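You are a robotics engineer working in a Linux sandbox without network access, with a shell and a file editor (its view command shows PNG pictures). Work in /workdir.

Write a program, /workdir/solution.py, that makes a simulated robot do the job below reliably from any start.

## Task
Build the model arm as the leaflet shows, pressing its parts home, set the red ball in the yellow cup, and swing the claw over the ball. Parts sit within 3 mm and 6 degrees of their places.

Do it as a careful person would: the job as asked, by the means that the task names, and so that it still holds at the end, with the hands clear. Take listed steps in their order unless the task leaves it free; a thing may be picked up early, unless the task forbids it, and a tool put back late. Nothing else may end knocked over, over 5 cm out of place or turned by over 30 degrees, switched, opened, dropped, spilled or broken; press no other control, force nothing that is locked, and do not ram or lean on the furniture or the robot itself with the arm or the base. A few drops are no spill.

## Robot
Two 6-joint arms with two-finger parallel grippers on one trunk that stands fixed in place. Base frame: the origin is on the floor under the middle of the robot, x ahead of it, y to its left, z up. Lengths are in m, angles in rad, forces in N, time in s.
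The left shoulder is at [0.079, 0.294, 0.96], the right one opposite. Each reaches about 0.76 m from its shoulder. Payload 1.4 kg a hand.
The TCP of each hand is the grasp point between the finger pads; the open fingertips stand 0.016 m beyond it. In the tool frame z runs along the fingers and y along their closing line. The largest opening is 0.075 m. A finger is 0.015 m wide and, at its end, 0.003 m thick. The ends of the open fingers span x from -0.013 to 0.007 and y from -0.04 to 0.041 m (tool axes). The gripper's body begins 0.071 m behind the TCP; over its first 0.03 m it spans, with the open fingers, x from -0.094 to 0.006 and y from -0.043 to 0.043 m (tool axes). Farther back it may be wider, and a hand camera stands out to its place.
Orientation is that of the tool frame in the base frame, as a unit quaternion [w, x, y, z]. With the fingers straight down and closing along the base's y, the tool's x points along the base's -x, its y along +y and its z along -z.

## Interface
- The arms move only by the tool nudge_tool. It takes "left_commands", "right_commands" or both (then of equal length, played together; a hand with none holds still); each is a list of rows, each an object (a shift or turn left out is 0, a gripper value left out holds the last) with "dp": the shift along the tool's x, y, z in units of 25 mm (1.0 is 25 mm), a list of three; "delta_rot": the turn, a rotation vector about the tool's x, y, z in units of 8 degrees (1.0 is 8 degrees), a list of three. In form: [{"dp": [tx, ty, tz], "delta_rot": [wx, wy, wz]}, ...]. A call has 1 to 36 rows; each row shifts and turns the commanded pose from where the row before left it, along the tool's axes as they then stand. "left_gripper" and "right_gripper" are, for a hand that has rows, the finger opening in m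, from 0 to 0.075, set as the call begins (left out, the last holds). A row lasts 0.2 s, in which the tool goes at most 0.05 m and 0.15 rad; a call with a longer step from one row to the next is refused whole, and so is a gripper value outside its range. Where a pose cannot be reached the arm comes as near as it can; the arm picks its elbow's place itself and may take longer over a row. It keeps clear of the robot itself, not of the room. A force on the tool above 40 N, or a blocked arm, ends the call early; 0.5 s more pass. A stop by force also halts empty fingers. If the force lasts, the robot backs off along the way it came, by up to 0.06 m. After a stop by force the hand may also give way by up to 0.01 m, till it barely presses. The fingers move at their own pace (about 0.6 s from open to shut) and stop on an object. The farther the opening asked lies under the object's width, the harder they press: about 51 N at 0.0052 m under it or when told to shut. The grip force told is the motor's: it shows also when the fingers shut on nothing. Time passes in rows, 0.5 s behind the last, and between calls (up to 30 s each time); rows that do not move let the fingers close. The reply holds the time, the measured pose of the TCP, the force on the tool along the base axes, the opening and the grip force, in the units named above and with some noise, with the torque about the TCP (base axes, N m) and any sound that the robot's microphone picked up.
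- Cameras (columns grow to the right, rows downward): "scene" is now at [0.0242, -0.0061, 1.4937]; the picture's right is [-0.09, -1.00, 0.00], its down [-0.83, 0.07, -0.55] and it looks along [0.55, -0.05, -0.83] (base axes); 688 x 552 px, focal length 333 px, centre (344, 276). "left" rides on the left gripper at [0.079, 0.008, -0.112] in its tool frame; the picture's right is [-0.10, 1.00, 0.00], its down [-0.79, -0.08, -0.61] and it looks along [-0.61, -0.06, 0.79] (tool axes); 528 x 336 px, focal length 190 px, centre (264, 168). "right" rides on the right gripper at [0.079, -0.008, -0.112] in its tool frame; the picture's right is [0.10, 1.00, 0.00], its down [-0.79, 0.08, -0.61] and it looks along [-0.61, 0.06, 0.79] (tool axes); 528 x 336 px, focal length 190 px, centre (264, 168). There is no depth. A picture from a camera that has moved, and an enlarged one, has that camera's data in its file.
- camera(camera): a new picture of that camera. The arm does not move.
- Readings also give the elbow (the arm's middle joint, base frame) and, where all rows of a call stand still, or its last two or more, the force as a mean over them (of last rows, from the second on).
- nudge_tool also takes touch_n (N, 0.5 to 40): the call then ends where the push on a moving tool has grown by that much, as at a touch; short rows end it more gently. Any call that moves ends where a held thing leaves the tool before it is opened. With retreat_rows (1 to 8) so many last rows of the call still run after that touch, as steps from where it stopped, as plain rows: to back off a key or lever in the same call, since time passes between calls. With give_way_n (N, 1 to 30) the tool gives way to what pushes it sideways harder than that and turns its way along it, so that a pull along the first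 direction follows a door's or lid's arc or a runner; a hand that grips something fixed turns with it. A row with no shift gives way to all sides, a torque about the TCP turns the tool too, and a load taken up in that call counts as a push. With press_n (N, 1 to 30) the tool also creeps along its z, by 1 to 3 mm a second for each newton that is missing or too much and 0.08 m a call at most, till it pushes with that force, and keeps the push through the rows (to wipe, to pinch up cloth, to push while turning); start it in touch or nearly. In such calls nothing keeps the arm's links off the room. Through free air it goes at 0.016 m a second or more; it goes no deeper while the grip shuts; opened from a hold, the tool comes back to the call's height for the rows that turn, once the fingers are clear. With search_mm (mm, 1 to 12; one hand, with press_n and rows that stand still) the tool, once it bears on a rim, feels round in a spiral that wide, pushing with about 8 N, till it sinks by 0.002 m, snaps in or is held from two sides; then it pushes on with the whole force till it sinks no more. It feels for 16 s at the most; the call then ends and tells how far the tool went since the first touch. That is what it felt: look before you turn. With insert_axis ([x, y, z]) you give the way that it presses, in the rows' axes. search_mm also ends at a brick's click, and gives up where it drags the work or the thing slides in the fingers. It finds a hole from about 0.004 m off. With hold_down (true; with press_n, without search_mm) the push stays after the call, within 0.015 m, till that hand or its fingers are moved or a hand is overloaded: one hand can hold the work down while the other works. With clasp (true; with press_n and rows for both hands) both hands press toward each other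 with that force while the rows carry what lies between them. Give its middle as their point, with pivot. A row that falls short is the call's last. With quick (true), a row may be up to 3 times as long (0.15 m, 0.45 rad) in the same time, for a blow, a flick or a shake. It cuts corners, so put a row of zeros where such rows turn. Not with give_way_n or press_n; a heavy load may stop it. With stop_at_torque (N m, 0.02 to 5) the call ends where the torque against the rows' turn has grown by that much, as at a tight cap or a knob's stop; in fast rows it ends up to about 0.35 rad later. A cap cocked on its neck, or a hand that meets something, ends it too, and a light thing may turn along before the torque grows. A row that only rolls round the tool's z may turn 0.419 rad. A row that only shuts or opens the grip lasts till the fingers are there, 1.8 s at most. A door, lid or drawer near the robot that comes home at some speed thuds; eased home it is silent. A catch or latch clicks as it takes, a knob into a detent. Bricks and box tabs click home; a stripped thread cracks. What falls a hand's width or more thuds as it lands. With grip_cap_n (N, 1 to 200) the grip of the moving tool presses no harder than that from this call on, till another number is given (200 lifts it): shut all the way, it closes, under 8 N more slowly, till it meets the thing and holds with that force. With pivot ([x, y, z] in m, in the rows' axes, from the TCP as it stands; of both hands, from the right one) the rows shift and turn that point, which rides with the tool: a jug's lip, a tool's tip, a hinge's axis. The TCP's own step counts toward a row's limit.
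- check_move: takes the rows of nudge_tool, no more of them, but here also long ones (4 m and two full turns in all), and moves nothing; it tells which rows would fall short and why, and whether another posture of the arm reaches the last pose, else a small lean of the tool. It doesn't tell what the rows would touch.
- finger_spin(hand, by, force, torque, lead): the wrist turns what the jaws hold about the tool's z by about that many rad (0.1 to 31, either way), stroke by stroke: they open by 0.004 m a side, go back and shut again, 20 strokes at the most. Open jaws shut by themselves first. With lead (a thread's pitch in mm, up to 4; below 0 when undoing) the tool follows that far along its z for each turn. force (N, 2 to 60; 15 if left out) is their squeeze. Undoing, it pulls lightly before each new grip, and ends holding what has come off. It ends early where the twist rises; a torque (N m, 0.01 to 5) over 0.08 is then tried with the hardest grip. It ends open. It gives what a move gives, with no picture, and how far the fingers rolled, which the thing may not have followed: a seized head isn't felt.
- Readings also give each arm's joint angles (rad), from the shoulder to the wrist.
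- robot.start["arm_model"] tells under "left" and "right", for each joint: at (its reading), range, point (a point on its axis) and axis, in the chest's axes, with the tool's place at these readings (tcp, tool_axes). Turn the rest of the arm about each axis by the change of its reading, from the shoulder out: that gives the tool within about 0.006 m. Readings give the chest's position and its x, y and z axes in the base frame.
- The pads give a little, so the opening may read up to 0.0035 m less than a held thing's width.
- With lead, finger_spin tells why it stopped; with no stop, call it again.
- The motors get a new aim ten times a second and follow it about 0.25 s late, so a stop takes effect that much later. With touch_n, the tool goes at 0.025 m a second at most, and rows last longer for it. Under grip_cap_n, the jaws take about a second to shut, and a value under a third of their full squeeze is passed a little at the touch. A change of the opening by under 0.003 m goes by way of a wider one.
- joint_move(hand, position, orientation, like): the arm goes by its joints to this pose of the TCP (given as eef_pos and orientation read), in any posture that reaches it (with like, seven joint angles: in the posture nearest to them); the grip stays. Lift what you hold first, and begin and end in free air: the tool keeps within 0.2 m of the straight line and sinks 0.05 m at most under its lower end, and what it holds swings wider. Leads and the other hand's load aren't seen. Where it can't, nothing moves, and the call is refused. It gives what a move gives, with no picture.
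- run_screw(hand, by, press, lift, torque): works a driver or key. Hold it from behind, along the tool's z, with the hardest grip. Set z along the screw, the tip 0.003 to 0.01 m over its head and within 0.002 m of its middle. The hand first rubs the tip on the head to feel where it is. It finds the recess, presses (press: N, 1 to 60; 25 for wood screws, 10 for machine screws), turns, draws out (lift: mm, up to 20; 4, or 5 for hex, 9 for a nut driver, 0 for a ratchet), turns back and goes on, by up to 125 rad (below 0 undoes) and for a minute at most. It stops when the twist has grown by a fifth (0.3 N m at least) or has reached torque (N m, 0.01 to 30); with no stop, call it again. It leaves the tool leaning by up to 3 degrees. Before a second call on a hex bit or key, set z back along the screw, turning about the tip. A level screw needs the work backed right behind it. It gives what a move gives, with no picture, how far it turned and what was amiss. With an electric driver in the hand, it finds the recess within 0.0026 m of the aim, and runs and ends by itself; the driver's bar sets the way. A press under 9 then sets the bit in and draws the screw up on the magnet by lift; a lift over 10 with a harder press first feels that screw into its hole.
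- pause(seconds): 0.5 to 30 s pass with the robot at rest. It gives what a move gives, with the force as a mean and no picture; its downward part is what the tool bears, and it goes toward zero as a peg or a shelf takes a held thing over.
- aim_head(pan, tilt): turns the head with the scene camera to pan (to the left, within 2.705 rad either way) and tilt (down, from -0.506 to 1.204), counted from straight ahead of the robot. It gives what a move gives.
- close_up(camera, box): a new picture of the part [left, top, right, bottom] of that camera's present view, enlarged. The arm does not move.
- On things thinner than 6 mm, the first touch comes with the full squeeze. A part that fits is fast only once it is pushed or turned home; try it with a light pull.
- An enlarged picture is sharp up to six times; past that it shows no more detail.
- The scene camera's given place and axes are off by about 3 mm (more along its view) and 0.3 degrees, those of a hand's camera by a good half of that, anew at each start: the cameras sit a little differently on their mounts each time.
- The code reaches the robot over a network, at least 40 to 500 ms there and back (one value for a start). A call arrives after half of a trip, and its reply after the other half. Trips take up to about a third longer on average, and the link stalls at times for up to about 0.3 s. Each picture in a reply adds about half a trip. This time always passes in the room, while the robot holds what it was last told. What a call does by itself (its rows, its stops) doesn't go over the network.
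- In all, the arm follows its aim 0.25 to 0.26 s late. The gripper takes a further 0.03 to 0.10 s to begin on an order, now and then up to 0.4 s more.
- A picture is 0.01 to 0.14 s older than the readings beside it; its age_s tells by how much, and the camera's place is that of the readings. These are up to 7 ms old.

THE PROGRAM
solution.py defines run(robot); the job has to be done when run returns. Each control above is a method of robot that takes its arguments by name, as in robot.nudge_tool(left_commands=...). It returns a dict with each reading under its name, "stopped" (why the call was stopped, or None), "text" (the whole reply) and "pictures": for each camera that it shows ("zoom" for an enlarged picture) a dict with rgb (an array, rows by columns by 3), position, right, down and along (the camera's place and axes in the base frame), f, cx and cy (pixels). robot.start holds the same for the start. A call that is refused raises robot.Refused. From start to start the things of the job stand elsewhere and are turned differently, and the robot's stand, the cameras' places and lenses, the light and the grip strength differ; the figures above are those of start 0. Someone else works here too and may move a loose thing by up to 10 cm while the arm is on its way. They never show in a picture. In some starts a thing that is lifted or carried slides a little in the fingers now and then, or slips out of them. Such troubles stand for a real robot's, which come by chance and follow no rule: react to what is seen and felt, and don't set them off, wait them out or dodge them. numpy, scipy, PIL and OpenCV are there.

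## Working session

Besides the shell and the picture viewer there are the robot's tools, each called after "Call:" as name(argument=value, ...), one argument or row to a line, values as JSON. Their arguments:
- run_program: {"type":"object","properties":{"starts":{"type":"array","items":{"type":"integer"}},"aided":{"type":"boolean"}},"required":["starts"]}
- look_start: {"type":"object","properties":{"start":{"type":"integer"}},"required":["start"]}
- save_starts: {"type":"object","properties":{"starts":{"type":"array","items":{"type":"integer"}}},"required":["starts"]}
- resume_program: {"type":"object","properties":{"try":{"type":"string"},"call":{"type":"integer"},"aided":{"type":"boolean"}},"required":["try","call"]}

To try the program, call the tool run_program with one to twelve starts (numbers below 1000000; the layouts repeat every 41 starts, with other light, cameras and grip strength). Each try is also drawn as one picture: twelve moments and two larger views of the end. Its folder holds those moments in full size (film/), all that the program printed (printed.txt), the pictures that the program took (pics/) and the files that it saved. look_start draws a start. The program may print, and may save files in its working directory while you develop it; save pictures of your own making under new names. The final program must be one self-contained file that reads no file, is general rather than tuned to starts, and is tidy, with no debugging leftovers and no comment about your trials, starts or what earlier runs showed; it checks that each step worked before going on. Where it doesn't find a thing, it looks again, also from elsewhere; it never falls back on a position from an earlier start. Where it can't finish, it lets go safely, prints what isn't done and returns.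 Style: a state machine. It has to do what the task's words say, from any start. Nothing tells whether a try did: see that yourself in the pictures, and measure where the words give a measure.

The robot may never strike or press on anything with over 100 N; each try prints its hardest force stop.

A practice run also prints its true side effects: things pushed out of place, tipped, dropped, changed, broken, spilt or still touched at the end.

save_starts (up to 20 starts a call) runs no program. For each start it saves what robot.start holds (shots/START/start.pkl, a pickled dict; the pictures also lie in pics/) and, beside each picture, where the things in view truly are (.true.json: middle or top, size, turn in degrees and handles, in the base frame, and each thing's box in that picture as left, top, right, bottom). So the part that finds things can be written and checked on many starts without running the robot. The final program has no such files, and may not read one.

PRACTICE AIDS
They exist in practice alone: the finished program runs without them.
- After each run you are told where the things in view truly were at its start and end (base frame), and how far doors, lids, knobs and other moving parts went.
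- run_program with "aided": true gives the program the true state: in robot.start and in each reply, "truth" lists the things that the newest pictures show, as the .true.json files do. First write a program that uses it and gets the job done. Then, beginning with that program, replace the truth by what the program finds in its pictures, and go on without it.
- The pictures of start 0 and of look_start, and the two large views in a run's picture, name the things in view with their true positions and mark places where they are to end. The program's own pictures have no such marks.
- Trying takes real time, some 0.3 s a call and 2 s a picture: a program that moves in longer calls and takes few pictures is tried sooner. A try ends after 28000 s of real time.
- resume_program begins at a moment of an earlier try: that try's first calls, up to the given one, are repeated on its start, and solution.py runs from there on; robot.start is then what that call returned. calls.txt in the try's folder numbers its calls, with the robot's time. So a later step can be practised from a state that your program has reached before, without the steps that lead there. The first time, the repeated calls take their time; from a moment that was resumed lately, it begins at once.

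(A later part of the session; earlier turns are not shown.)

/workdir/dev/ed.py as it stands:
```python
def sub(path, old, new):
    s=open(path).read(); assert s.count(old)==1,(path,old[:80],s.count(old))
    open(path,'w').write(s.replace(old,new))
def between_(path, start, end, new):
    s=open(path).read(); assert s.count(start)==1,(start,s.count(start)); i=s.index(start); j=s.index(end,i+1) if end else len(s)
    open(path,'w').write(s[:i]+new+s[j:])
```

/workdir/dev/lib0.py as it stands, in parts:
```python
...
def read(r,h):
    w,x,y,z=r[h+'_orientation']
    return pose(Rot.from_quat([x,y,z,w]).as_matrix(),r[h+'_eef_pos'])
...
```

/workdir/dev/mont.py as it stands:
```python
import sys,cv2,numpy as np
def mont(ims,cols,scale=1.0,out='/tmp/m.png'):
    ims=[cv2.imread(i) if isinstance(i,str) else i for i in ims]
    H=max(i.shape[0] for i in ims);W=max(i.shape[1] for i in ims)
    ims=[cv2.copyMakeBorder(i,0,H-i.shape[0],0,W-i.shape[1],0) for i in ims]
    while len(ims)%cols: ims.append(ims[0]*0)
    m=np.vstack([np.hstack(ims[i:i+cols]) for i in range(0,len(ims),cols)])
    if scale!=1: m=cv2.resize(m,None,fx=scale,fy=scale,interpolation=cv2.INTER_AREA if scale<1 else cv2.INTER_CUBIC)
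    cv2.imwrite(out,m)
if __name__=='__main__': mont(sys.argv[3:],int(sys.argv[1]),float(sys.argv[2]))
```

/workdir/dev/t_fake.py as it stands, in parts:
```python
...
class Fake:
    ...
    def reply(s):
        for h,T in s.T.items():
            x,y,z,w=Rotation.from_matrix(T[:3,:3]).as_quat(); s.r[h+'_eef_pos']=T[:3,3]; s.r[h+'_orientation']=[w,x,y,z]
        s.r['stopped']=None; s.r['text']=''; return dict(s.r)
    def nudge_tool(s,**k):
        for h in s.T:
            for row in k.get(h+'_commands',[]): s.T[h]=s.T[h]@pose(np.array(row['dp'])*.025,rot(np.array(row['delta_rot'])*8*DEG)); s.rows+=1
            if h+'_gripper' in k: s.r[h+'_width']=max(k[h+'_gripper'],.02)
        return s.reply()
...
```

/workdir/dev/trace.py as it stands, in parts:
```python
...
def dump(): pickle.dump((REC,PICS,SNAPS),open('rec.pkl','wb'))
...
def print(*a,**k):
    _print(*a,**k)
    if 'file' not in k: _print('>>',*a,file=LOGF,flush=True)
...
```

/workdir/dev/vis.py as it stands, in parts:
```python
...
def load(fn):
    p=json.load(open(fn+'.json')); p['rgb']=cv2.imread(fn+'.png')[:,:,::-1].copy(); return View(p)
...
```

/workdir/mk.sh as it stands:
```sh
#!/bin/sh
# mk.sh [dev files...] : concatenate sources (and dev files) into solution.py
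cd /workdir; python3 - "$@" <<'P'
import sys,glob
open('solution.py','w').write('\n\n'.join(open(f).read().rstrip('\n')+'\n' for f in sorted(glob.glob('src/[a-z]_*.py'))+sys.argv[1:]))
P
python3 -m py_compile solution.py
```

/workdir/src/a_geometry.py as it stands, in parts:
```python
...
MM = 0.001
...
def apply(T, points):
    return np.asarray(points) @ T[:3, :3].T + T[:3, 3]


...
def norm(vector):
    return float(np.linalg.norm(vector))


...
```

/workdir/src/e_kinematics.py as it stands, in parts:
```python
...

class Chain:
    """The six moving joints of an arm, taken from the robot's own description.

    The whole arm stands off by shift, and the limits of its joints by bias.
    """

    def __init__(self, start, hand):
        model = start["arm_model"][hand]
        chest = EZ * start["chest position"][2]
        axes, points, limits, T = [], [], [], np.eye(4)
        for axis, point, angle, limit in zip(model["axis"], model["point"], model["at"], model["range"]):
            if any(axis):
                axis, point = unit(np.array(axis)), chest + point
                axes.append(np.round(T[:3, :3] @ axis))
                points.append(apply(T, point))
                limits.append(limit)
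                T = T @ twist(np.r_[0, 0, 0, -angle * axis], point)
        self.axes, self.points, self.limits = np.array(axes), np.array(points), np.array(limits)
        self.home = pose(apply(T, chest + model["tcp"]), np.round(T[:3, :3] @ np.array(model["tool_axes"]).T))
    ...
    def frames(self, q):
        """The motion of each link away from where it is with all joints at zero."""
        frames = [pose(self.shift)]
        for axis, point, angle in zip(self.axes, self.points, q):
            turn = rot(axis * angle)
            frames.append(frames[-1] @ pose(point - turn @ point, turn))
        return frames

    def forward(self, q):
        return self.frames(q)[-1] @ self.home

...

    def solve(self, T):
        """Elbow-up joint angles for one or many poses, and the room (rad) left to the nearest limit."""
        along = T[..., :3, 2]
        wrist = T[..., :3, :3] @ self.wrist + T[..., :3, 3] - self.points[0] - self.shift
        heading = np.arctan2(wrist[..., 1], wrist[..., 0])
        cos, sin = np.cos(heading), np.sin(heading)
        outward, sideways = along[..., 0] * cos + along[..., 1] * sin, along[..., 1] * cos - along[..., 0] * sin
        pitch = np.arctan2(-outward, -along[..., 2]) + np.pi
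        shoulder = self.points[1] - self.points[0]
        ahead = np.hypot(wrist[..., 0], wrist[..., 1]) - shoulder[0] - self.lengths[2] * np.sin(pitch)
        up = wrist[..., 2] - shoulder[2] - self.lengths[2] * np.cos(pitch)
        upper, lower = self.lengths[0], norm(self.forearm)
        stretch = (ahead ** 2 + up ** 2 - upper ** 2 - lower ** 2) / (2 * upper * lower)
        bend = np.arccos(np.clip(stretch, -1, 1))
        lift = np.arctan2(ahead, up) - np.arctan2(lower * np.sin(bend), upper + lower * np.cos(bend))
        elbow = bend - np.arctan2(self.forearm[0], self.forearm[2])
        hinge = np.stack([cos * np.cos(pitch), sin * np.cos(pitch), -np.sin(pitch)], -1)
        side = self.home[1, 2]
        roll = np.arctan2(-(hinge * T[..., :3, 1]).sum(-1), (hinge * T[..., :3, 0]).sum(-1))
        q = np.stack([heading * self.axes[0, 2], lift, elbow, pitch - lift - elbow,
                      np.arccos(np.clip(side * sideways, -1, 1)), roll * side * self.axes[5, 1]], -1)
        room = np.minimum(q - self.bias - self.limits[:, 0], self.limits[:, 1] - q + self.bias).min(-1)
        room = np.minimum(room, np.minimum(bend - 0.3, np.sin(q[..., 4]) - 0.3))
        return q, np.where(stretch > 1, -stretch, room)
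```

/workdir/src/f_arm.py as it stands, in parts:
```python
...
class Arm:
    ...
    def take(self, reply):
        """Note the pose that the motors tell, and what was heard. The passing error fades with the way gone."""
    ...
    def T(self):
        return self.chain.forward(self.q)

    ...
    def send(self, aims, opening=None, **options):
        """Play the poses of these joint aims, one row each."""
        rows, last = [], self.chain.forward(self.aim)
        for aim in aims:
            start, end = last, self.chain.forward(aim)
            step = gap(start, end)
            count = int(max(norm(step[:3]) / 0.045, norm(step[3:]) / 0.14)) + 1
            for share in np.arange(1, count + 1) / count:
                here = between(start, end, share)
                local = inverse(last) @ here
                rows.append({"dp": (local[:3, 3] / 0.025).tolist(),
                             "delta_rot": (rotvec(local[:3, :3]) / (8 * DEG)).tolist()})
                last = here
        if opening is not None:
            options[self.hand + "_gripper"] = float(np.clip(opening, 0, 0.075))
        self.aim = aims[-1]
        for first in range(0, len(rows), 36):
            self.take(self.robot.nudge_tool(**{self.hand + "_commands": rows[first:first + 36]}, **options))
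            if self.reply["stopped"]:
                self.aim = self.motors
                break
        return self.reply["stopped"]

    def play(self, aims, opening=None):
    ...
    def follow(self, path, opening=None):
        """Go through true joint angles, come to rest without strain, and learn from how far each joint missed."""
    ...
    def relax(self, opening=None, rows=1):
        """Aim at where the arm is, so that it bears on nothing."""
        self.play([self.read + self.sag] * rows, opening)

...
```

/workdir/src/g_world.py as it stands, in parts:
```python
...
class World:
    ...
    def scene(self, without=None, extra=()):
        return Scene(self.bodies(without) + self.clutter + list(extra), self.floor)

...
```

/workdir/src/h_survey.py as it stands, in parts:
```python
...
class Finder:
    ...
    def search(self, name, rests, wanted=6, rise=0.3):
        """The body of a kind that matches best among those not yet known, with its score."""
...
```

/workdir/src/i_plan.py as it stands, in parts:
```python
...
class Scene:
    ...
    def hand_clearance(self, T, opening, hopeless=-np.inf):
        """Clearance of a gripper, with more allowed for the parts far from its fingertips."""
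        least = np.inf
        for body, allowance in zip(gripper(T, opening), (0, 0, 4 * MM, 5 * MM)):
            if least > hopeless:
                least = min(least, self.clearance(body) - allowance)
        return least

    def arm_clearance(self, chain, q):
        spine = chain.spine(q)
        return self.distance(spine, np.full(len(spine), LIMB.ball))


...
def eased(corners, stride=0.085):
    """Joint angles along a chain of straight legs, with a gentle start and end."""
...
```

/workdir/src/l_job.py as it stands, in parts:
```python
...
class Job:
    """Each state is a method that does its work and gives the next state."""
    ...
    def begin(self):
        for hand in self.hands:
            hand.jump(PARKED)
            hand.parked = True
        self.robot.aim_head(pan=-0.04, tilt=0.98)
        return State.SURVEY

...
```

Call:
run_program(
  starts=[0,1],
  aided=true,
)

```text
start 0: the program ran to its end; ended at 201 s after 903 calls; force stops 0; side effects: none; picture: runs/026_start0/film.png
truly, at the start (base frame, m): arm base middle [0.517, -0.199, 0.753], turned -85.0 degrees; counterweight middle [0.419, 0.149, 0.745], turned 146.0 degrees; claw jaw middle [0.602, 0.028, 0.779], turned -90.0 degrees; counterweight middle [0.474, 0.013, 0.75], turned -90.0 degrees; claw jaw middle [0.427, 0.033, 0.757], turned 38.0 degrees; red ball middle [0.512, -0.41, 0.766], turned -107.0 degrees; arm controller middle [0.575, 0.33, 0.761], turned -90.0 degrees; blue-hub motor middle [0.606, 0.242, 0.761], turned -90.0 degrees; ball cup middle [0.545, 0.155, 0.755], turned -90.0 degrees; orange-hub motor middle [0.554, 0.239, 0.766], turned -90.0 degrees; slanted strut middle [0.608, 0.147, 0.787], turned -90.0 degrees; boom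 middle [0.476, 0.252, 0.767], turned -90.0 degrees; green-hub motor middle [0.472, 0.087, 0.761], turned -90.0 degrees; turntable middle [0.514, -0.154, 0.766], turned to 0.0 degrees (shut 0.0, open 100.0); arm parts board middle [0.54, 0.18, 0.774], turned -90.0 degrees; arm leaflet middle [0.745, 0.068, 0.873], turned -90.0 degrees
truly, at the end (base frame, m): arm base middle [0.517, -0.199, 0.753], turned -85.0 degrees; counterweight middle [0.419, 0.149, 0.745], turned 146.0 degrees; claw jaw middle [0.602, 0.028, 0.779], turned -90.0 degrees; counterweight middle [0.474, 0.013, 0.75], turned -90.0 degrees; claw jaw middle [0.427, 0.033, 0.757], turned 38.0 degrees; red ball middle [0.512, -0.41, 0.766], turned -107.0 degrees; arm controller middle [0.575, 0.33, 0.761], turned -90.0 degrees; blue-hub motor middle [0.606, 0.242, 0.761], turned -90.0 degrees; ball cup middle [0.545, 0.155, 0.755], turned -90.0 degrees; orange-hub motor middle [0.554, 0.239, 0.766], turned -90.0 degrees; slanted strut middle [0.608, 0.147, 0.787], turned -90.0 degrees; boom middle [0.476, 0.252, 0.767], turned -90.0 degrees; green-hub motor middle [0.472, 0.087, 0.761], turned -90.0 degrees; main keyboard first system key middle [0.443, -0.542, 0.757], slid to -0.0 (shut 0.0, open 0.004); main keyboard first alt key middle [0.45, -0.565, 0.757], slid to -0.0 (shut 0.0, open 0.004); main keyboard first control key middle [0.437, -0.519, 0.757], slid to -0.0 (shut 0.0, open 0.004)
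truly, parts that move: turntable turns from 0 (shut) to 100 (open) degrees: 0 at the start, 0 to 0 on the way, 0 at the end; main keyboard first control key slides from 0 (shut) to 4 (open) mm: -0 at the start, -0 to -0 on the way, -0 at the end; main keyboard first shift key slides from 0 (shut) to 4 (open) mm: -0 at the start, -0 to -0 on the way, -0 at the end; main keyboard letter a key slides from 0 (shut) to 4 (open) mm: -0 at the start, -0 to -0 on the way, -0 at the end; main keyboard first system key slides from 0 (shut) to 4 (open) mm: -0 at the start, -0 to -0 on the way, -0 at the end; main keyboard first alt key slides from 0 (shut) to 4 (open) mm: -0 at the start, -0 to -0 on the way, -0 at the end
900 379.71738147735596

start 1: the program ran to its end; ended at 90 s after 903 calls; force stops 0; side effects: none; picture: runs/026_start1/film.png
truly, at the start (base frame, m): arm base middle [0.522, -0.425, 0.753], turned -2.0 degrees; counterweight middle [0.516, -0.082, 0.75], turned -72.0 degrees; claw jaw middle [0.42, -0.072, 0.756], turned -175.0 degrees; counterweight middle [0.529, -0.214, 0.745], turned -162.0 degrees; claw jaw middle [0.514, -0.292, 0.751], turned 6.0 degrees; red ball middle [0.463, -0.566, 0.766], turned -107.0 degrees; arm controller middle [0.525, 0.18, 0.761], turned -90.0 degrees; blue-hub motor middle [0.562, 0.018, 0.761], turned -69.0 degrees; ball cup middle [0.495, 0.005, 0.755], turned -90.0 degrees; orange-hub motor middle [0.49, 0.092, 0.766], turned -90.0 degrees; slanted strut middle [0.367, 0.069, 0.782], turned 89.0 degrees; boom middle [0.426, 0.102, 0.767], turned -90.0 degrees; green-hub motor middle [0.43, -0.234, 0.756], turned 168.0 degrees; turntable middle [0.477, -0.424, 0.766], turned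 to 0.0 degrees (shut 0.0, open 100.0); main keyboard grave key middle [0.459, -0.646, 0.757], slid to -0.0 (shut 0.0, open 0.004); main keyboard first control key middle [0.387, -0.669, 0.757], slid to -0.0 (shut 0.0, open 0.004)
truly, at the end (base frame, m): arm base middle [0.522, -0.425, 0.753], turned -2.0 degrees; counterweight middle [0.516, -0.082, 0.75], turned -72.0 degrees; claw jaw middle [0.42, -0.072, 0.756], turned -175.0 degrees; counterweight middle [0.529, -0.214, 0.745], turned -162.0 degrees; claw jaw middle [0.514, -0.292, 0.751], turned 6.0 degrees; red ball middle [0.463, -0.566, 0.766], turned -107.0 degrees; arm controller middle [0.525, 0.18, 0.761], turned -90.0 degrees; blue-hub motor middle [0.562, 0.018, 0.761], turned -69.0 degrees; ball cup middle [0.495, 0.005, 0.755], turned -90.0 degrees; orange-hub motor middle [0.49, 0.092, 0.766], turned -90.0 degrees; slanted strut middle [0.367, 0.069, 0.782], turned 89.0 degrees; boom middle [0.426, 0.102, 0.767], turned -90.0 degrees; green-hub motor middle [0.43, -0.234, 0.756], turned 168.0 degrees; main keyboard first control key middle [0.387, -0.669, 0.757], slid to -0.0 (shut 0.0, open 0.004); main keyboard first system key middle [0.393, -0.692, 0.757], slid to -0.0 (shut 0.0, open 0.004); main keyboard first shift key middle [0.408, -0.673, 0.757], slid to -0.0 (shut 0.0, open 0.004)
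truly, parts that move: turntable turns from 0 (shut) to 100 (open) degrees: 0 at the start, 0 to 0 on the way, 0 at the end; main keyboard grave key slides from 0 (shut) to 4 (open) mm: -0 at the start, -0 to -0 on the way, -0 at the end; main keyboard first control key slides from 0 (shut) to 4 (open) mm: -0 at the start, -0 to -0 on the way, -0 at the end; main keyboard first system key slides from 0 (shut) to 4 (open) mm: -0 at the start, -0 to -0 on the way, -0 at the end; main keyboard first shift key slides from 0 (shut) to 4 (open) mm: -0 at the start, -0 to -0 on the way, -0 at the end
900 308.99698972702026
```

```bash
cd /workdir; export OMP_NUM_THREADS=1; ./mk.sh; cat > /tmp/a.py <<'E'
exec(open('dev/vis.py').read())
import re,collections
np.set_printoptions(precision=3,suppress=True,linewidth=200)
D=sum((pickle.load(open('runs/026_start%d/probe.pkl'%i,'rb')) for i in(0,1)),[])
st=pickle.load(open('shots/0/start.pkl','rb')); CH={h:Chain(st,h) for h in('left','right')}
C=collections.Counter(); bad=[]; good=[]
for h,qs,t in D:
    m=re.search(r'\(row (\d+): ([^;]*);',t)
    why=m.group(2) if m else t[:30]; C[why]+=1
    if m:
        i=int(m.group(1))-1; bad.append((h,qs[i],qs[i-1],why,i)); good+=[(h,q) for q in qs[6:i]]
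    elif t.startswith('every'): good+=[(h,q) for q in qs[6:]]
print(C)
pickle.dump((bad,good),open('/tmp/sc.pkl','wb'))
def feats(h,q):
    ch=CH[h]; F=ch.frames(q); T=ch.forward(q); s=np.array([1,1 if h=='left' else -1,1])
    P=[apply(F[i],ch.points[i]) for i in(2,3,4)]+[apply(T,(0,0,-.1)),apply(T,(0,0,0))]
    return np.array(P)*s
import matplotlib
E
python3 /tmp/a.py; cat >> /tmp/a.py <<'E'
E
sed -i 's/^import matplotlib//' /tmp/a.py; cat >> /tmp/a.py <<'E'
img=np.full((1200,1500,3),255,np.uint8)
for data,col in (([(h,q) for h,q in good[::3]],(0,180,0)),([(h,q) for h,q,_,w,i in bad if 'body' in w],(0,0,255))):
    for h,q in data:
        P=feats(h,q)
        for k in range(3):
            p=P[k+1]
            cv2.circle(img,(int(k*500+250-p[1]*400),int(500-p[0]*800)),1+(col[2]>0),col,-1)
            if q[2]>2.2: cv2.circle(img,(int(k*500+np.hypot(p[0]-.06,p[1]-.3)*1000),int(1150-(p[2]-.75)*1000)),1+(col[2]>0),col,-1)
cv2.imwrite('/tmp/m.png',img)
E
python3 /tmp/a.py
```

```text
Counter({'every row is in reach': 1450, "the arm would meet the robot's body": 348, 'the arm would meet the other arm': 2})
Counter({'every row is in reach': 1450, "the arm would meet the robot's body": 348, 'the arm would meet the other arm': 2})Traceback (most recent call last):
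  File "/tmp/a.py", line 19, in <module>
    import matplotlib
ModuleNotFoundError: No module named 'matplotlib'
```

View /tmp/m.png

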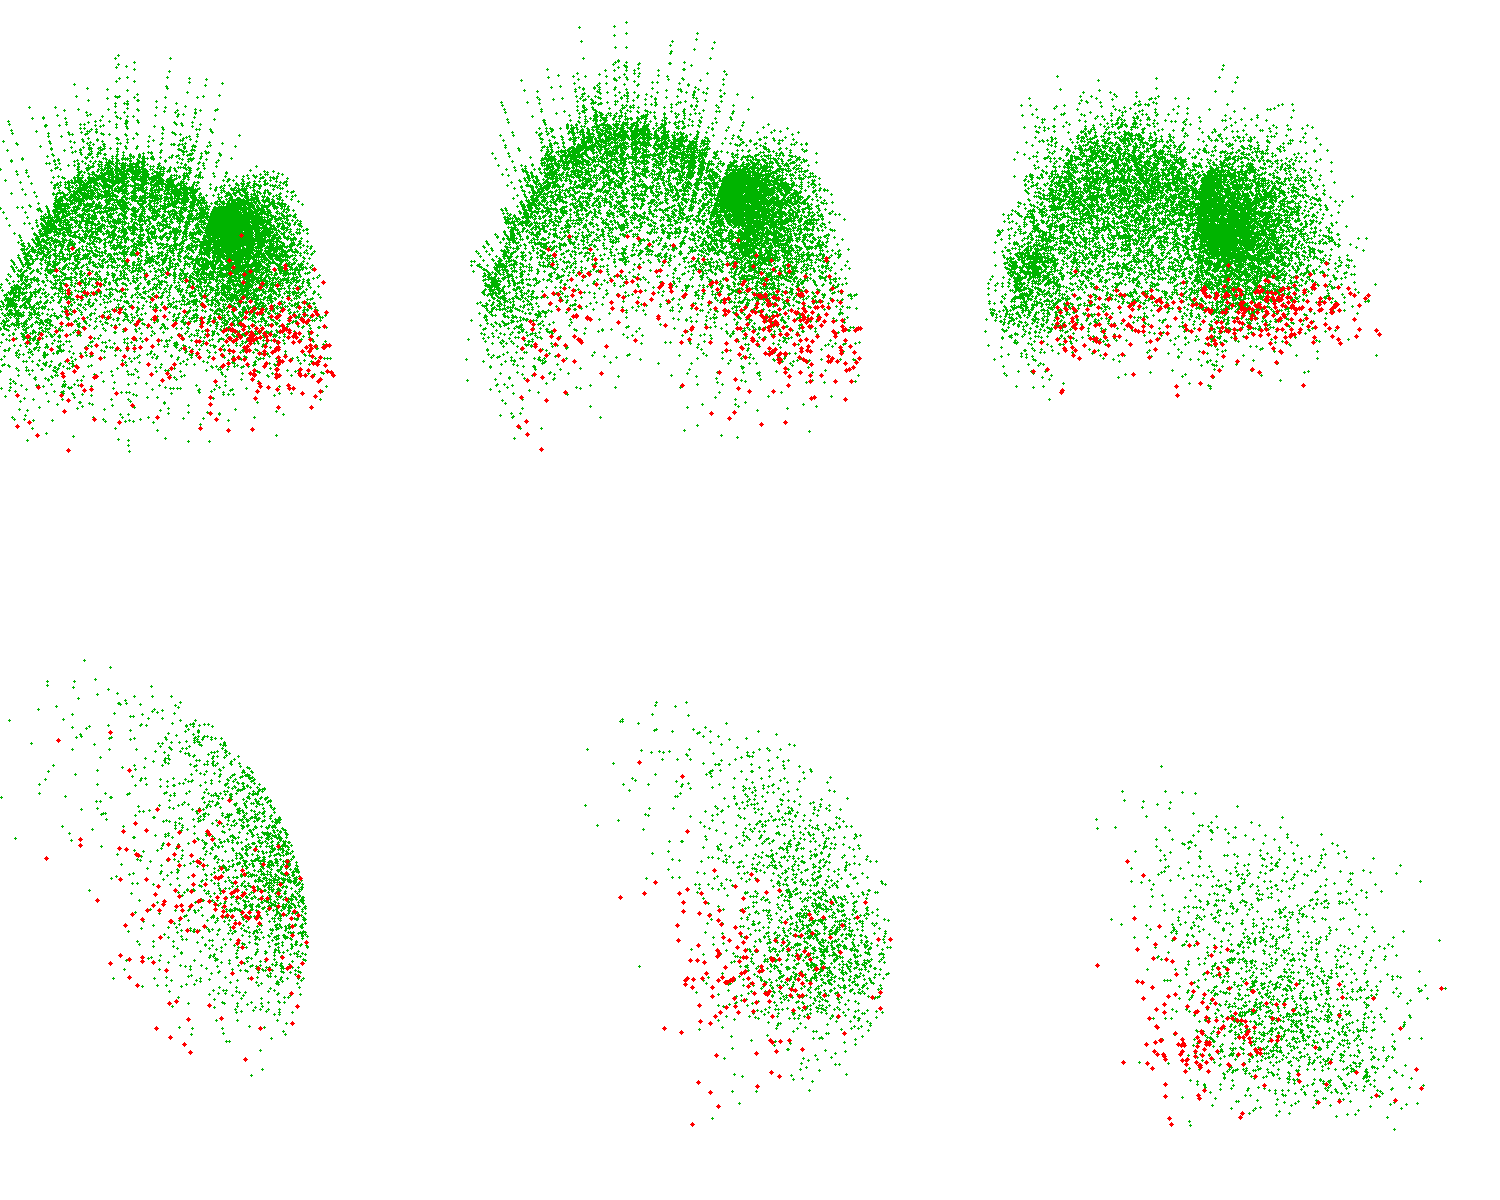

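```bash
cd /workdir; export OMP_NUM_THREADS=1; cat > /tmp/a.py <<'E'
exec(open('dev/vis.py').read())
from scipy.optimize import minimize
np.set_printoptions(precision=3,suppress=True,linewidth=200)
st=pickle.load(open('shots/0/start.pkl','rb')); CH={h:Chain(st,h) for h in('left','right')}
bad,good=pickle.load(open('/tmp/sc.pkl','rb'))
def pts(h,q):
    ch=CH[h]; F=ch.frames(q); T=ch.forward(q)
    return np.array([apply(F[3],ch.points[3]),apply(T,ch.wrist),apply(T,(0,0,-.14)),apply(T,(0,0,-.09)),apply(T,(.079,0,-.125)),apply(T,(-.07,0,-.1)),apply(T,(0,0,0)),apply(T,(0,.04,-.08)),apply(T,(0,-.04,-.08))])
B=np.array([pts(h,q) for h,q,_,w,i in bad if 'body' in w]); P=np.array([pts(h,p) for h,q,p,w,i in bad if 'body' in w]); G=np.array([pts(h,q) for h,q in good]); G=G[G[:,:,0].min(1)<.3]
print(CH['left'].wrist,len(B),len(G))
def dist(X,p):
    d=np.stack([X[...,0]-p[0],np.abs(X[...,1])-p[1],X[...,2]-p[2]],-1)
    return (np.linalg.norm(np.maximum(d,0),axis=-1)+np.minimum(d.max(-1),0)-p[3:]).min(1)
def loss(p): return np.logaddexp(0,dist(B,p)/.003).sum()*2+np.logaddexp(0,-dist(G,p)/.003).sum()
for z in (.85,.9,.95):
    r=minimize(loss,np.r_[.17,.38,z,[.04]*9],method='Powell'); p=r.x; print(p,r.fun,np.percentile(dist(B,p),[50,90,98,100]),np.percentile(dist(G,p),[0,.1,1]))
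E
python3 /tmp/a.py; grep -n "PALM\|LIMB\|def gripper" -A6 src/c_parts.py | head -70
```

```text
[-0.044 -0.    -0.166] 348 20158
[ 0.154  0.432  0.862  0.052  0.035 -4.147 -3.531  0.023  0.062  0.055  0.032  0.03 ] 1278.767271300294 [-0.006  0.009  0.019  0.088] [-0.037 -0.021  0.001]
[  0.156   0.434   0.864   0.049   0.032  -4.147 -75.47    0.021   0.06    0.052   0.03    0.028] 1277.9445254882921 [-0.006  0.009  0.018  0.088] [-0.037 -0.02   0.001]
[ 0.159  0.437  0.867  0.046 -4.134 -4.856 -4.664  0.017  0.058  0.049  0.026  0.023] 1295.573839837018 [-0.006  0.008  0.017  0.087] [-0.037 -0.021  0.001]
162:PALM = blocks((-94, 6, -48, 48, -92, -64), (-88, -14, -31, 31, -135, -92), (-80, -8, -36, 36, -205, -135))
163:LIMB = sphere(0, 45, "black")
164-CAMERA = blocks((-14, 80, -12, 12, -130, -116), (66, 100, -22, 22, -138, -104))
165-
166-
167:def gripper(T, opening, fingers=FINGER_HULL):
168-    """The bodies of a gripper; the last one is its camera."""
169-    return [Body("finger", fingers, T @ pose(EY * opening / 2)),
170-            Body("finger", fingers, T @ pose(-EY * opening / 2, np.diag([1.0, -1, 1]))),
171:            Body("palm", PALM, T), Body("camera", CAMERA, T)]
172-
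173-
174-class Grasp:
175-    """A pose of the tool in a part's frame. One that is already taken needs less margin than a planned one.
176-
177-    The part is free to be pressed onto its pegs if the grasp fits; it may swivel by play (degrees) as the pads meet it.
```

```bash
cd /workdir; export OMP_NUM_THREADS=1; cat > /tmp/a.py <<'E'
exec(open('dev/vis.py').read())
from scipy.optimize import minimize
np.set_printoptions(precision=3,suppress=True,linewidth=200)
st=pickle.load(open('shots/0/start.pkl','rb')); CH={h:Chain(st,h) for h in('left','right')}
bad,good=pickle.load(open('/tmp/sc.pkl','rb'))
bad=[b for b in bad if 'body' in b[3]]
B=np.array([CH[h].forward(q) for h,q,_,w,i in bad]); G=np.array([CH[h].forward(q) for h,q in good]); 
def P(T,L): return np.einsum('nij,kj->nki',T[:,:3,:3],L)+T[:,None,:3,3]
G=G[P(G,np.array([(0,0,0),(-.044,0,-.166),(.08,0,-.12)]))[:,:,0].min(1)<.3]
def dist(T,p):
    X=P(T,p[3:].reshape(-1,4)[:,:3])
    d=np.stack([X[...,0]-p[0],np.abs(X[...,1])-p[1],X[...,2]-p[2]],-1)
    return (np.linalg.norm(np.maximum(d,0),axis=-1)+np.minimum(d.max(-1),0)-p[3:].reshape(-1,4)[:,3]).min(1)
def loss(p): return np.logaddexp(0,dist(B,p)/.003).sum()*2+np.logaddexp(0,-dist(G,p)/.003).sum()
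p0=np.r_[.17,.43,.88, -.044,0,-.09,.05, -.044,0,-.2,.035, .08,0,-.12,.02, 0,.03,0,.02, 0,-.03,0,.02]
r=minimize(loss,p0,method='L-BFGS-B',options=dict(maxfun=3000)); p=r.x; print(p[:3],p[3:].reshape(-1,4),r.fun,np.percentile(dist(B,p),[0,50,90,98,100]),np.percentile(dist(G,p),[0,.1,1]))
d=dist(B,p)
for i in np.argsort(-d)[:14]: print(d[i].round(3),bad[i][0],bad[i][1],B[i][:3,3])
E
time python3 /tmp/a.py
```

```text
[0.154 0.421 0.85 ] [[-0.043 -0.    -0.068  0.079]
 [-0.033  0.003 -0.195  0.05 ]
 [ 0.081 -0.    -0.12   0.027]
 [ 0.007  0.007  0.006  0.043]
 [-0.    -0.009 -0.018  0.054]] 920.6376477283258 [-0.049 -0.006  0.003  0.026  0.101] [-0.04  -0.012  0.002]
0.101 left [ 0.104 -0.92   2.572  0.679  0.985  0.011] [0.232 0.189 0.981]
0.068 right [ 0.516 -0.658  2.474  0.799  1.694  0.024] [ 0.237 -0.222  0.938]
0.056 left [-0.666 -0.327  2.632  0.571  0.759 -0.265] [0.262 0.315 0.889]
0.053 right [ 0.288 -0.136  2.497  0.819  2.507  0.132] [ 0.24  -0.383  0.914]
0.033 right [ 0.096 -0.542  2.579  0.831  2.098  0.61 ] [ 0.222 -0.347  0.898]
0.031 left [-1.053  1.042  2.571 -1.304  0.49   1.019] [0.333 0.447 0.75 ]
0.026 left [-1.182  1.005  2.609 -1.022  0.693  1.606] [0.304 0.484 0.732]
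0.026 left [ 0.894  0.852  2.519 -1.442  1.618 -0.589] [ 0.356 -0.017  0.764]
0.024 left [ 1.338 -0.042  2.517  1.133  2.698  1.21 ] [0.215 0.222 0.912]
0.018 left [-0.738  0.269  2.49   1.467  0.831  1.67 ] [0.225 0.255 0.927]
0.018 left [ 1.078  0.917  2.212 -1.384  1.701 -0.35 ] [ 0.338 -0.14   0.795]
0.009 left [ 1.203  0.895  1.285  0.941  1.711 -1.074] [ 0.278 -0.093  0.8  ]
0.009 left [-0.625 -0.96   3.05   0.457  0.786  0.576] [0.231 0.257 0.876]
0.009 right [-0.788  0.786  2.743 -1.364  1.141  1.106] [ 0.368 -0.461  0.764]
real	2m57.842s
user	2m57.388s
sys	0m0.236s
```

```bash
cd /workdir; export OMP_NUM_THREADS=1; cat > /tmp/a.py <<'E'
exec(open('dev/vis.py').read())
import glob
np.set_printoptions(precision=3,suppress=True,linewidth=200)
st=pickle.load(open('shots/0/start.pkl','rb')); CH={h:Chain(st,h) for h in('left','right')}
bad,good=pickle.load(open('/tmp/sc.pkl','rb'))
bad=[b for b in bad if 'body' in b[3]]
L=np.array([(-.043,0,-.068,.056),(-.033,0,-.195,.027),(.081,0,-.12,.005),(0,0,-.005,.03)])
def dist(T):
    X=np.einsum('nij,kj->nki',T[:,:3,:3],L[:,:3])+T[:,None,:3,3]
    d=np.stack([X[...,0]-.175,np.abs(X[...,1])-.44,X[...,2]-.87],-1)
    return (np.linalg.norm(np.maximum(d,0),axis=-1)+np.minimum(d.max(-1),0)-L[:,3]).min(1)
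B=np.array([CH[h].forward(q) for h,q,_,w,i in bad]); G=np.array([CH[h].forward(q) for h,q in good]); q2=np.array([b[1][2] for b in bad])
print(np.percentile(dist(B[q2<2.45]),[0,50,90,98,100]),np.percentile(dist(G),[0,.1,1]))
rows=[]
for f in sorted(glob.glob('runs/02[34]_*/rec.pkl')):
    REC,PICS,SN=pickle.load(open(f,'rb'))
    for p in PICS: rows.append((f[5:16],p[0],p[1],dist(CH[p[1]].forward(p[3])[None])[0],p[3],np.abs(p[3]-p[2]).max()))
print(len(rows),np.percentile([r[4][2] for r in rows],[50,90,95,99,100]),np.percentile([r[3] for r in rows],[0,1,2,5,10]))
last=None
for r in rows:
    if (r[3]<.03 or r[4][2]>2.35 or r[5]>.09) and not(last and last[0]==r[0] and r[1]-last[1]<4): print(r[0],r[1],r[2],r[3].round(3),r[4],r[5].round(3)); last=r
E
time python3 /tmp/a.py
```

```text
[-0.042 -0.007  0.004  0.008  0.017] [-0.038 -0.009  0.006]
3577 [1.213 1.928 2.105 2.499 2.924] [-0.02   0.044  0.067  0.109  0.135]
023_start0/ 112 right 0.056 [ 0.903  0.724  2.405 -1.421  1.844 -1.727] 0.014
023_start11 79 right 0.018 [1.107 1.181 0.708 1.064 1.827 1.093] 0.015
023_start11 130 right 0.038 [ 1.233  0.238  2.421 -0.493  2.156 -1.747] 0.02
023_start12 148 right 0.225 [-0.009  0.471  2.017 -0.196  1.7    0.069] 0.147
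023_start13 5 right 0.147 [ 0.061  0.417  2.389 -0.47   1.442 -0.132] 0.01
023_start15 176 right 0.064 [ 1.104  0.132  2.479 -0.505  1.915 -1.731] 0.021
023_start16 84 right 0.211 [ 0.787  0.956  0.835  1.029  1.361 -0.659] 0.096
023_start16 147 right 0.329 [-0.337  0.861  1.049  1.043  0.965  1.755] 0.092
023_start16 151 right 0.324 [-0.302  0.878  1.001  1.14   1.095  1.774] 0.1
023_start16 156 right 0.317 [-0.317  0.9    1.015  1.144  1.067  1.754] 0.091
023_start5/ 5 right 0.117 [-0.002  0.341  2.414 -0.294  1.689  0.14 ] 0.01
023_start5/ 77 left 0.022 [ 1.114  0.715  1.624  0.791  1.685 -1.758] 0.006
023_start5/ 120 right 0.048 [ 1.231  0.244  2.359 -0.406  2.211 -1.738] 0.017
023_start6/ 54 left 0.068 [ 0.326 -0.036  2.547 -0.134  1.802  0.271] 0.009
023_start7/ 2 right 0.027 [0.811 0.663 1.862 0.485 1.658 0.815] 0.011
023_start7/ 12 right 0.065 [-0.136  0.033  2.645 -0.311  1.455 -0.097] 0.014
023_start7/ 16 left 0.092 [ 0.293  0.074  2.555 -0.346  1.782  0.18 ] 0.009
023_start7/ 108 right 0.038 [-0.235  0.275  2.362  0.323  1.466 -0.275] 0.013
023_start7/ 170 right 0.051 [ 0.938  0.056  2.745 -0.706  1.757 -1.797] 0.021
023_start7/ 174 right 0.078 [ 0.884  0.365  2.574 -0.876  1.687 -1.827] 0.008
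024_start22 121 left 0.087 [ 0.449  0.158  2.45   0.216  1.447 -1.171] 0.013
024_start22 125 right 0.149 [ 0.419 -0.207  2.645 -0.492  0.914 -1.732] 0.019
024_start22 129 right 0.157 [ 0.555  0.057  2.538 -0.724  1.045 -1.647] 0.012
024_start23 23 left 0.132 [ 0.06   0.185  2.425 -0.319  1.6    0.058] 0.014
024_start24 83 left 0.05 [ 0.153 -0.069  2.744 -0.383  1.446 -0.007] 0.013
024_start24 119 right 0.122 [ 0.818  0.312  2.494 -0.961  1.574 -1.94 ] 0.015
024_start27 80 left 0.047 [ 0.144 -0.409  2.678  0.311  1.635  0.034] 0.007
024_start27 88 left 0.044 [ 0.157 -0.385  2.68   0.3    1.665  0.056] 0.008
024_start27 96 right -0.016 [1.363 1.026 0.985 0.546 2.279 0.788] 0.063
024_start27 102 left 0.023 [ 0.188 -0.56   2.837  0.179  1.685  0.082] 0.014
024_start27 110 right -0.02 [1.361 1.044 0.967 0.556 2.28  0.795] 0.075
024_start27 114 left 0.044 [ 0.179 -0.412  2.697  0.323  1.675  0.079] 0.012
024_start27 122 left 0.042 [ 0.17  -0.363  2.681  0.299  1.691  0.083] 0.015
024_start27 130 right -0.018 [1.357 1.044 0.956 0.567 2.279 0.822] 0.06
024_start27 136 right 0.001 [1.259 0.898 1.199 0.348 1.948 0.442] 0.018
024_start28 22 left 0.131 [ 0.213  0.192  2.387 -0.275  1.702  0.155] 0.014
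real	0m13.646s
user	0m13.304s
sys	0m0.240s
```

```bash
cd /workdir; cat > dev/probe.py <<'E'
def run(robot):
    job=Job(robot); job.begin()
    np.set_printoptions(precision=3,suppress=True,linewidth=200)
    L=job.hands[0]
    def say(): print(L.aim-L.motors,[l for l in L.reply['text'].split('\n') if not any(k in l for k in('_eef_pos','_orient','_force','_torque','_width','_joint','_elbow','chest','head pan'))],L.reply['stopped'],(L.T[:3,3]*1000).round())
    a=np.array((.148,-.414,2.676,.305,1.643,.037)); b=np.array((.133,.008,2.768,-.184,1.63,.01))
    L.follow(eased([L.q,(-1,-.3,2,.8,1.6,0),(.148,-.5,2.3,.6,1.643,.037),a])); say()
    L.follow(eased([L.q,b])); say()
    L.send([L.aim]*2); say()
    L.send([L.aim]*2); say()
    L.relax(rows=3); say()
E
./mk.sh dev/probe.py
```

```text
(no output)
```

Call:
run_program(
  starts=[1],
  aided=true,
)

```text
start 1: the program ran to its end; ended at 18 s after 9 calls; force stops 0; side effects: none; picture: runs/027_start1/film.png
truly, at the start (base frame, m): arm base middle [0.522, -0.425, 0.753], turned -2.0 degrees; counterweight middle [0.516, -0.082, 0.75], turned -72.0 degrees; claw jaw middle [0.42, -0.072, 0.756], turned -175.0 degrees; counterweight middle [0.529, -0.214, 0.745], turned -162.0 degrees; claw jaw middle [0.514, -0.292, 0.751], turned 6.0 degrees; red ball middle [0.463, -0.566, 0.766], turned -107.0 degrees; arm controller middle [0.525, 0.18, 0.761], turned -90.0 degrees; blue-hub motor middle [0.562, 0.018, 0.761], turned -69.0 degrees; ball cup middle [0.495, 0.005, 0.755], turned -90.0 degrees; orange-hub motor middle [0.49, 0.092, 0.766], turned -90.0 degrees; slanted strut middle [0.367, 0.069, 0.782], turned 89.0 degrees; boom middle [0.426, 0.102, 0.767], turned -90.0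 degrees; green-hub motor middle [0.43, -0.234, 0.756], turned 168.0 degrees; turntable middle [0.477, -0.424, 0.766], turned to 0.0 degrees (shut 0.0, open 100.0); main keyboard grave key middle [0.459, -0.646, 0.757], slid to -0.0 (shut 0.0, open 0.004); main keyboard first control key middle [0.387, -0.669, 0.757], slid to -0.0 (shut 0.0, open 0.004)
truly, at the end (base frame, m): arm base middle [0.522, -0.425, 0.753], turned -2.0 degrees; counterweight middle [0.516, -0.082, 0.75], turned -72.0 degrees; claw jaw middle [0.42, -0.072, 0.756], turned -175.0 degrees; counterweight middle [0.529, -0.214, 0.745], turned -162.0 degrees; claw jaw middle [0.514, -0.292, 0.751], turned 6.0 degrees; red ball middle [0.463, -0.566, 0.766], turned -107.0 degrees; arm controller middle [0.525, 0.18, 0.761], turned -90.0 degrees; blue-hub motor middle [0.562, 0.018, 0.761], turned -69.0 degrees; ball cup middle [0.495, 0.005, 0.755], turned -90.0 degrees; orange-hub motor middle [0.49, 0.092, 0.766], turned -90.0 degrees; slanted strut middle [0.367, 0.069, 0.782], turned 89.0 degrees; boom middle [0.426, 0.102, 0.767], turned -90.0 degrees; green-hub motor middle [0.43, -0.234, 0.756], turned 168.0 degrees; main keyboard first control key middle [0.387, -0.669, 0.757], slid to -0.0 (shut 0.0, open 0.004); main keyboard first system key middle [0.393, -0.692, 0.757], slid to -0.0 (shut 0.0, open 0.004); main keyboard first shift key middle [0.408, -0.673, 0.757], slid to -0.0 (shut 0.0, open 0.004)
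truly, parts that move: turntable turns from 0 (shut) to 100 (open) degrees: 0 at the start, 0 to 0 on the way, 0 at the end; main keyboard grave key slides from 0 (shut) to 4 (open) mm: -0 at the start, -0 to -0 on the way, -0 at the end; main keyboard first control key slides from 0 (shut) to 4 (open) mm: -0 at the start, -0 to -0 on the way, -0 at the end; main keyboard first system key slides from 0 (shut) to 4 (open) mm: -0 at the start, -0 to -0 on the way, -0 at the end; main keyboard first shift key slides from 0 (shut) to 4 (open) mm: -0 at the start, -0 to -0 on the way, -0 at the end
[-0.    -0.015  0.001 -0.001  0.     0.   ] ['time: 12.7', "left joints allow a turn about the tool's z of: [2.269, -2.094]"] None [293. 276. 865.]
[ 0.003  0.141  0.033 -0.192  0.003 -0.006] ['time: 14.3', "left hand out of reach, approached as far as the arm can: row 5 (row 5: the arm would meet the robot's body; short by 0.013 m and 0.0 rad)", "left joints allow a turn about the tool's z of: [2.269, -2.269]"] None [304. 277. 814.]
[ 0.005  0.142  0.032 -0.183  0.005 -0.004] ['time: 15.3', 'left_mean force: [-0.03, -1.26, 2.59]', 'right_mean force: [-2.3, 3.82, -1.72]', "left joints allow a turn about the tool's z of: [2.269, -2.269]"] None [306. 277. 815.]
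[ 0.003  0.141  0.033 -0.186  0.003 -0.005] ['time: 16.3', 'left_mean force: [-0.34, -1.19, 2.82]', 'right_mean force: [-2.19, 3.69, -1.75]', "left joints allow a turn about the tool's z of: [2.269, -2.269]"] None [306. 277. 815.]
[ 0.     0.095  0.01  -0.138 -0.    -0.003] ['time: 17.5', 'left_mean force: [0.53, -0.91, -3.1]', 'right_mean force: [-2.29, 3.81, -2.24]', "left joints allow a turn about the tool's z of: [2.269, -2.269]"] None [289. 279. 826.]
```

```bash
cd /workdir; export OMP_NUM_THREADS=1; cat > /tmp/e4.py <<'E'
exec(open('dev/ed.py').read())
sub('src/e_kinematics.py','''class Chain:
    """The six moving joints of an arm, taken from the robot's own description.

    The whole arm stands off by shift, and the limits of its joints by bias.
    """
''','''class Chain:
    """The six moving joints of an arm, taken from the robot's own description.

    The whole arm stands off by shift, and the limits of its joints by bias.
    The hand, as a few balls in the tool's frame, must keep off the trunk's deck, which ends at a corner.
    """

    BALLS = np.array([(-43, 0, -68), (-33, 0, -195), (81, 0, -120), (0, 0, -5)]) * MM
    RADII = np.array([64, 35, 13, 38]) * MM
    DECK_CORNER = np.array([0.175, 0.44, 0.87])
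''')
sub('src/e_kinematics.py','''    def solve(self, T):
''','''    def off_deck(self, T):
        """How far the hand is from the deck, at one or many poses."""
        centres = T[..., :3, :3] @ self.BALLS.T + (T[..., :3, 3] - self.shift)[..., None]
        beyond = np.maximum(np.abs(centres) - self.DECK_CORNER[:, None], 0)
        return (np.sqrt((beyond ** 2).sum(-2)) - self.RADII).min(-1)

    def solve(self, T):
''')
sub('src/e_kinematics.py','''        room = np.minimum(room, np.minimum(bend - 0.3, np.sin(q[..., 4]) - 0.3))
''','''        unfolded = 2.95 - elbow - 0.7 * np.clip(q[..., 3], 0, 0.8)
        room = np.min([room, bend - 0.3, np.sin(q[..., 4]) - 0.3, unfolded, 8 * self.off_deck(T)], axis=0)
''')
sub('src/f_arm.py','''            if self.reply["stopped"]:
                self.aim = self.motors
                break
        return self.reply["stopped"]
''','''            if self.reply["stopped"] or ("out of reach" in self.reply["text"] and self.falls_short(first + 36 < len(rows))):
                self.aim = self.motors
                return self.reply["stopped"] or "out of reach"
        return None
''')
E
cat > /tmp/a.py <<'E'
exec(open('dev/vis.py').read())
np.set_printoptions(precision=3,suppress=True,linewidth=200)
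bad,good=pickle.load(open('/tmp/sc.pkl','rb'))
G=np.array([q for h,q in good]); f=G[:,2]+.7*np.clip(G[:,3],0,.8); print(np.percentile(f,[90,99,99.9,100])); print(G[f>2.95][::10])
E
python3 /tmp/a.py
```

```text
[2.608 2.923 3.147 3.399]
[[ 0.833 -0.001  2.963 -0.2    2.605 -1.081]
 [-0.939 -0.081  2.419  0.805  0.905  1.624]
 [ 1.259  0.13   2.544  1.279  2.515 -1.497]
 [-0.109 -0.969  2.824  0.67   0.307 -2.006]
 [-0.872 -1.021  2.74   0.485  0.492 -0.779]
 [ 0.759  0.372  2.989 -1.364  1.306 -1.886]
 [ 0.089 -0.827  2.771  0.37   2.217 -0.981]
 [ 0.219 -1.072  2.802  0.66   1.534  0.614]
 [-0.291 -0.38   2.462  0.781  1.34  -0.334]
 [ 0.624 -0.609  2.475  0.966  2.07  -1.427]
 [ 0.309 -0.354  2.432  0.938  1.569 -1.887]
 [-0.05  -0.953  2.859  0.529  2.026 -0.924]
 [ 0.345 -0.067  2.538  0.653  1.571 -0.809]
 [ 0.151 -0.777  2.493  0.935  1.715  0.869]
 [ 0.399 -0.344  2.96  -0.182  2.014 -1.295]
 [-0.693 -0.137  2.618  0.495  1.337 -1.547]
 [-0.417  0.328  2.418  0.942  0.888  0.284]
 [-0.605 -0.074  2.625  0.483  0.962 -0.94 ]
 [-0.889 -0.401  2.724  0.588  1.488  1.82 ]
 [-0.287 -0.987  2.69   0.416  1.298 -1.081]
 [-0.625 -0.645  2.662  0.643  0.982  0.576]
 [ 0.182 -0.562  2.97   0.002  0.829  1.314]
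 [-1.001 -0.829  3.021  0.32   0.913  1.103]
 [-0.738  0.272  2.391  1.44   0.905  1.67 ]
 [ 0.63  -0.521  2.549  0.611  1.321 -1.353]
 [ 0.74  -0.322  2.599  0.688  1.619 -1.556]
 [-1.138 -0.626  2.794  0.462  0.896 -1.855]]
```

```bash
cd /workdir; export OMP_NUM_THREADS=1 OPENBLAS_NUM_THREADS=1; python3 - <<'E'
s=open('/tmp/e4.py').read(); s=s[:s.index("sub('src/f_arm.py'")]
s+='''
sub('src/f_arm.py',"""        self.aim = aims[-1]
        for first in range(0, len(rows), 36):
            self.take(self.robot.nudge_tool(**{self.hand + "_commands": rows[first:first + 36]}, **options))
            if self.reply["stopped"]:
                self.aim = self.motors
                break
        return self.reply["stopped"]
""","""        self.aim, short = aims[-1], False
        for first in range(0, len(rows), 36):
            self.take(self.robot.nudge_tool(**{self.hand + "_commands": rows[first:first + 36]}, **options))
            short = short or "out of reach" in self.reply["text"]
            if self.reply["stopped"]:
                break
        stopped = self.reply["stopped"] or (short and np.abs(self.aim - self.motors).max() > 0.055 and "out of reach")
        self.aim = self.motors if stopped else self.aim
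        return stopped
""")
sub('src/f_arm.py','"""Play the poses of these joint aims, one row each."""','"""Play the poses of these joint aims, one row each. Tells why, if the arm did not get there."""')
sub('src/i_plan.py',"least = min(scene.hand_clearance(T, arm.opening), scene.arm_clearance(arm.chain, q))","least = min(scene.hand_clearance(T, arm.opening), scene.arm_clearance(arm.chain, q), arm.chain.off_deck(T))")
sub('dev/trace.py',"if not l.startswith(('left','right','time','chest','head'))and l.strip()","if 'out of reach' in l or not l.startswith(('left','right','time','chest','head'))and l.strip()")
'''
exec(s)
E
./mk.sh; python3 dev/lint.py | grep -v "unused def"; cat dev/snap.py; python3 dev/snap.py 024_start27:298
```

```text
exec(open('dev/vis.py').read())
class R: pass
def desc(h):
    T=h.T; return '%s(%.0f,%.0f,%.0f)t%.0f/g%.0f%s c%.1f'%(h.arm.hand[0].upper(),*(h.part[:2,3]*1000),(h.part[2,3]-.74)*1000,np.degrees(np.arccos(-T[2,2])),h.gape*1000,'L' if norm(gap(h.T,h.part@h.grasp.T)[3:])>.02 else '',h.cost)
def load(run,call=None):
    n=int(run.split('start')[1]); r=R(); r.start=pickle.load(open('shots/%d/start.pkl'%(n if os.path.exists('shots/%d'%n) else 0),'rb'))
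    S=pickle.load(open('runs/%s/rec.pkl'%run,'rb'))[2]; sn=pickle.loads([s for c,s in S if call is None or c<=call][-1]); w=World()
    w.floor=sn['floor']; w.loose=[Body(n,KINDS[n].shape,T) for n,T in sn['loose']]; w.model={k:Body(n,KINDS[n].shape,T) for k,(n,T) in sn['model'].items()}
    for k in sn['clutter']: sh=Shape(); sh.hull(k/MM,'black'); w.clutter.append(Body('clutter',sh.done(),np.eye(4)))
    w.bare=np.unpackbits(sn['bare'])[:w.bare.size].reshape(w.bare.shape)>0 if 'bare' in sn else world(n).bare
    hands=[Hand(r,s,w) for s in('left','right')]; hands[0].partner,hands[1].partner=hands[::-1]
    for h,d in zip(hands,sn['hands']):
        for k,v in d.items():
            if k not in('load','grasp'): setattr(h,k,v)
        h.chain.shift,h.chain.bias=h.error[12:],h.error[:6]
        if d['load']:
            h.load=Body(d['load'],KINDS[d['load']].shape,np.eye(4)); w.carried.append(h.load); T,wd,f=d['grasp']; h.grasp=Grasp(T,wd,0,f)
    return w,hands
def summary(H,arms): return ' '.join('%s %d best %.1f'%(a.hand[0],sum(c[0] is a for c in H),min([h.cost+c[1].cost for c,h in H.items() if c[0] is a]+[99])) for a in arms)
def why(w,arms):
    st=w.to_do()[0]; print(st.name,'seat',(w.seat(st)[:3,3]*1000).round(),'bias',[np.degrees(a.chain.bias).round(1) for a in arms])
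    for p in w.loose:
        if p.name==st.kind:
            ro=Router(w,arms,p,st,{}); t=time.time(); P=ro.picks(); M=ro.mounts(ro.clasps); M={c:r.holds[0] for c,r in M.items()}
            rt=ro.from_rest(P,ro.onward)
            print('  part',(p.middle*1000).round(),'up',p.T[2,:3].round(2),'picks',summary(P,arms),'| mounts',summary(M,arms),'| route %.1f'%rt.cost,'%.0fs'%(time.time()-t))
if __name__=='__main__':
    for a in sys.argv[1:]:
        run,_,c=a.partition(':'); print('##',a); w,arms=load(run,int(c) if c else None); why(w,arms)
## 024_start27:298
upper counterweight seat [ 404. -109.  894.] bias [array([-0.4,  0.2, -0.2,  1.3, -0.6,  3.6]), array([-0.5,  0.4,  0.1, -0.1, -0.7, -0.5])]
  part [328. 274. 737.] up [-0.  0.  1.] picks l 16 best 0.5 r 2 best 7.3 | mounts l 16 best 0.8 r 26 best 0.1 | route 4.8 7s
```

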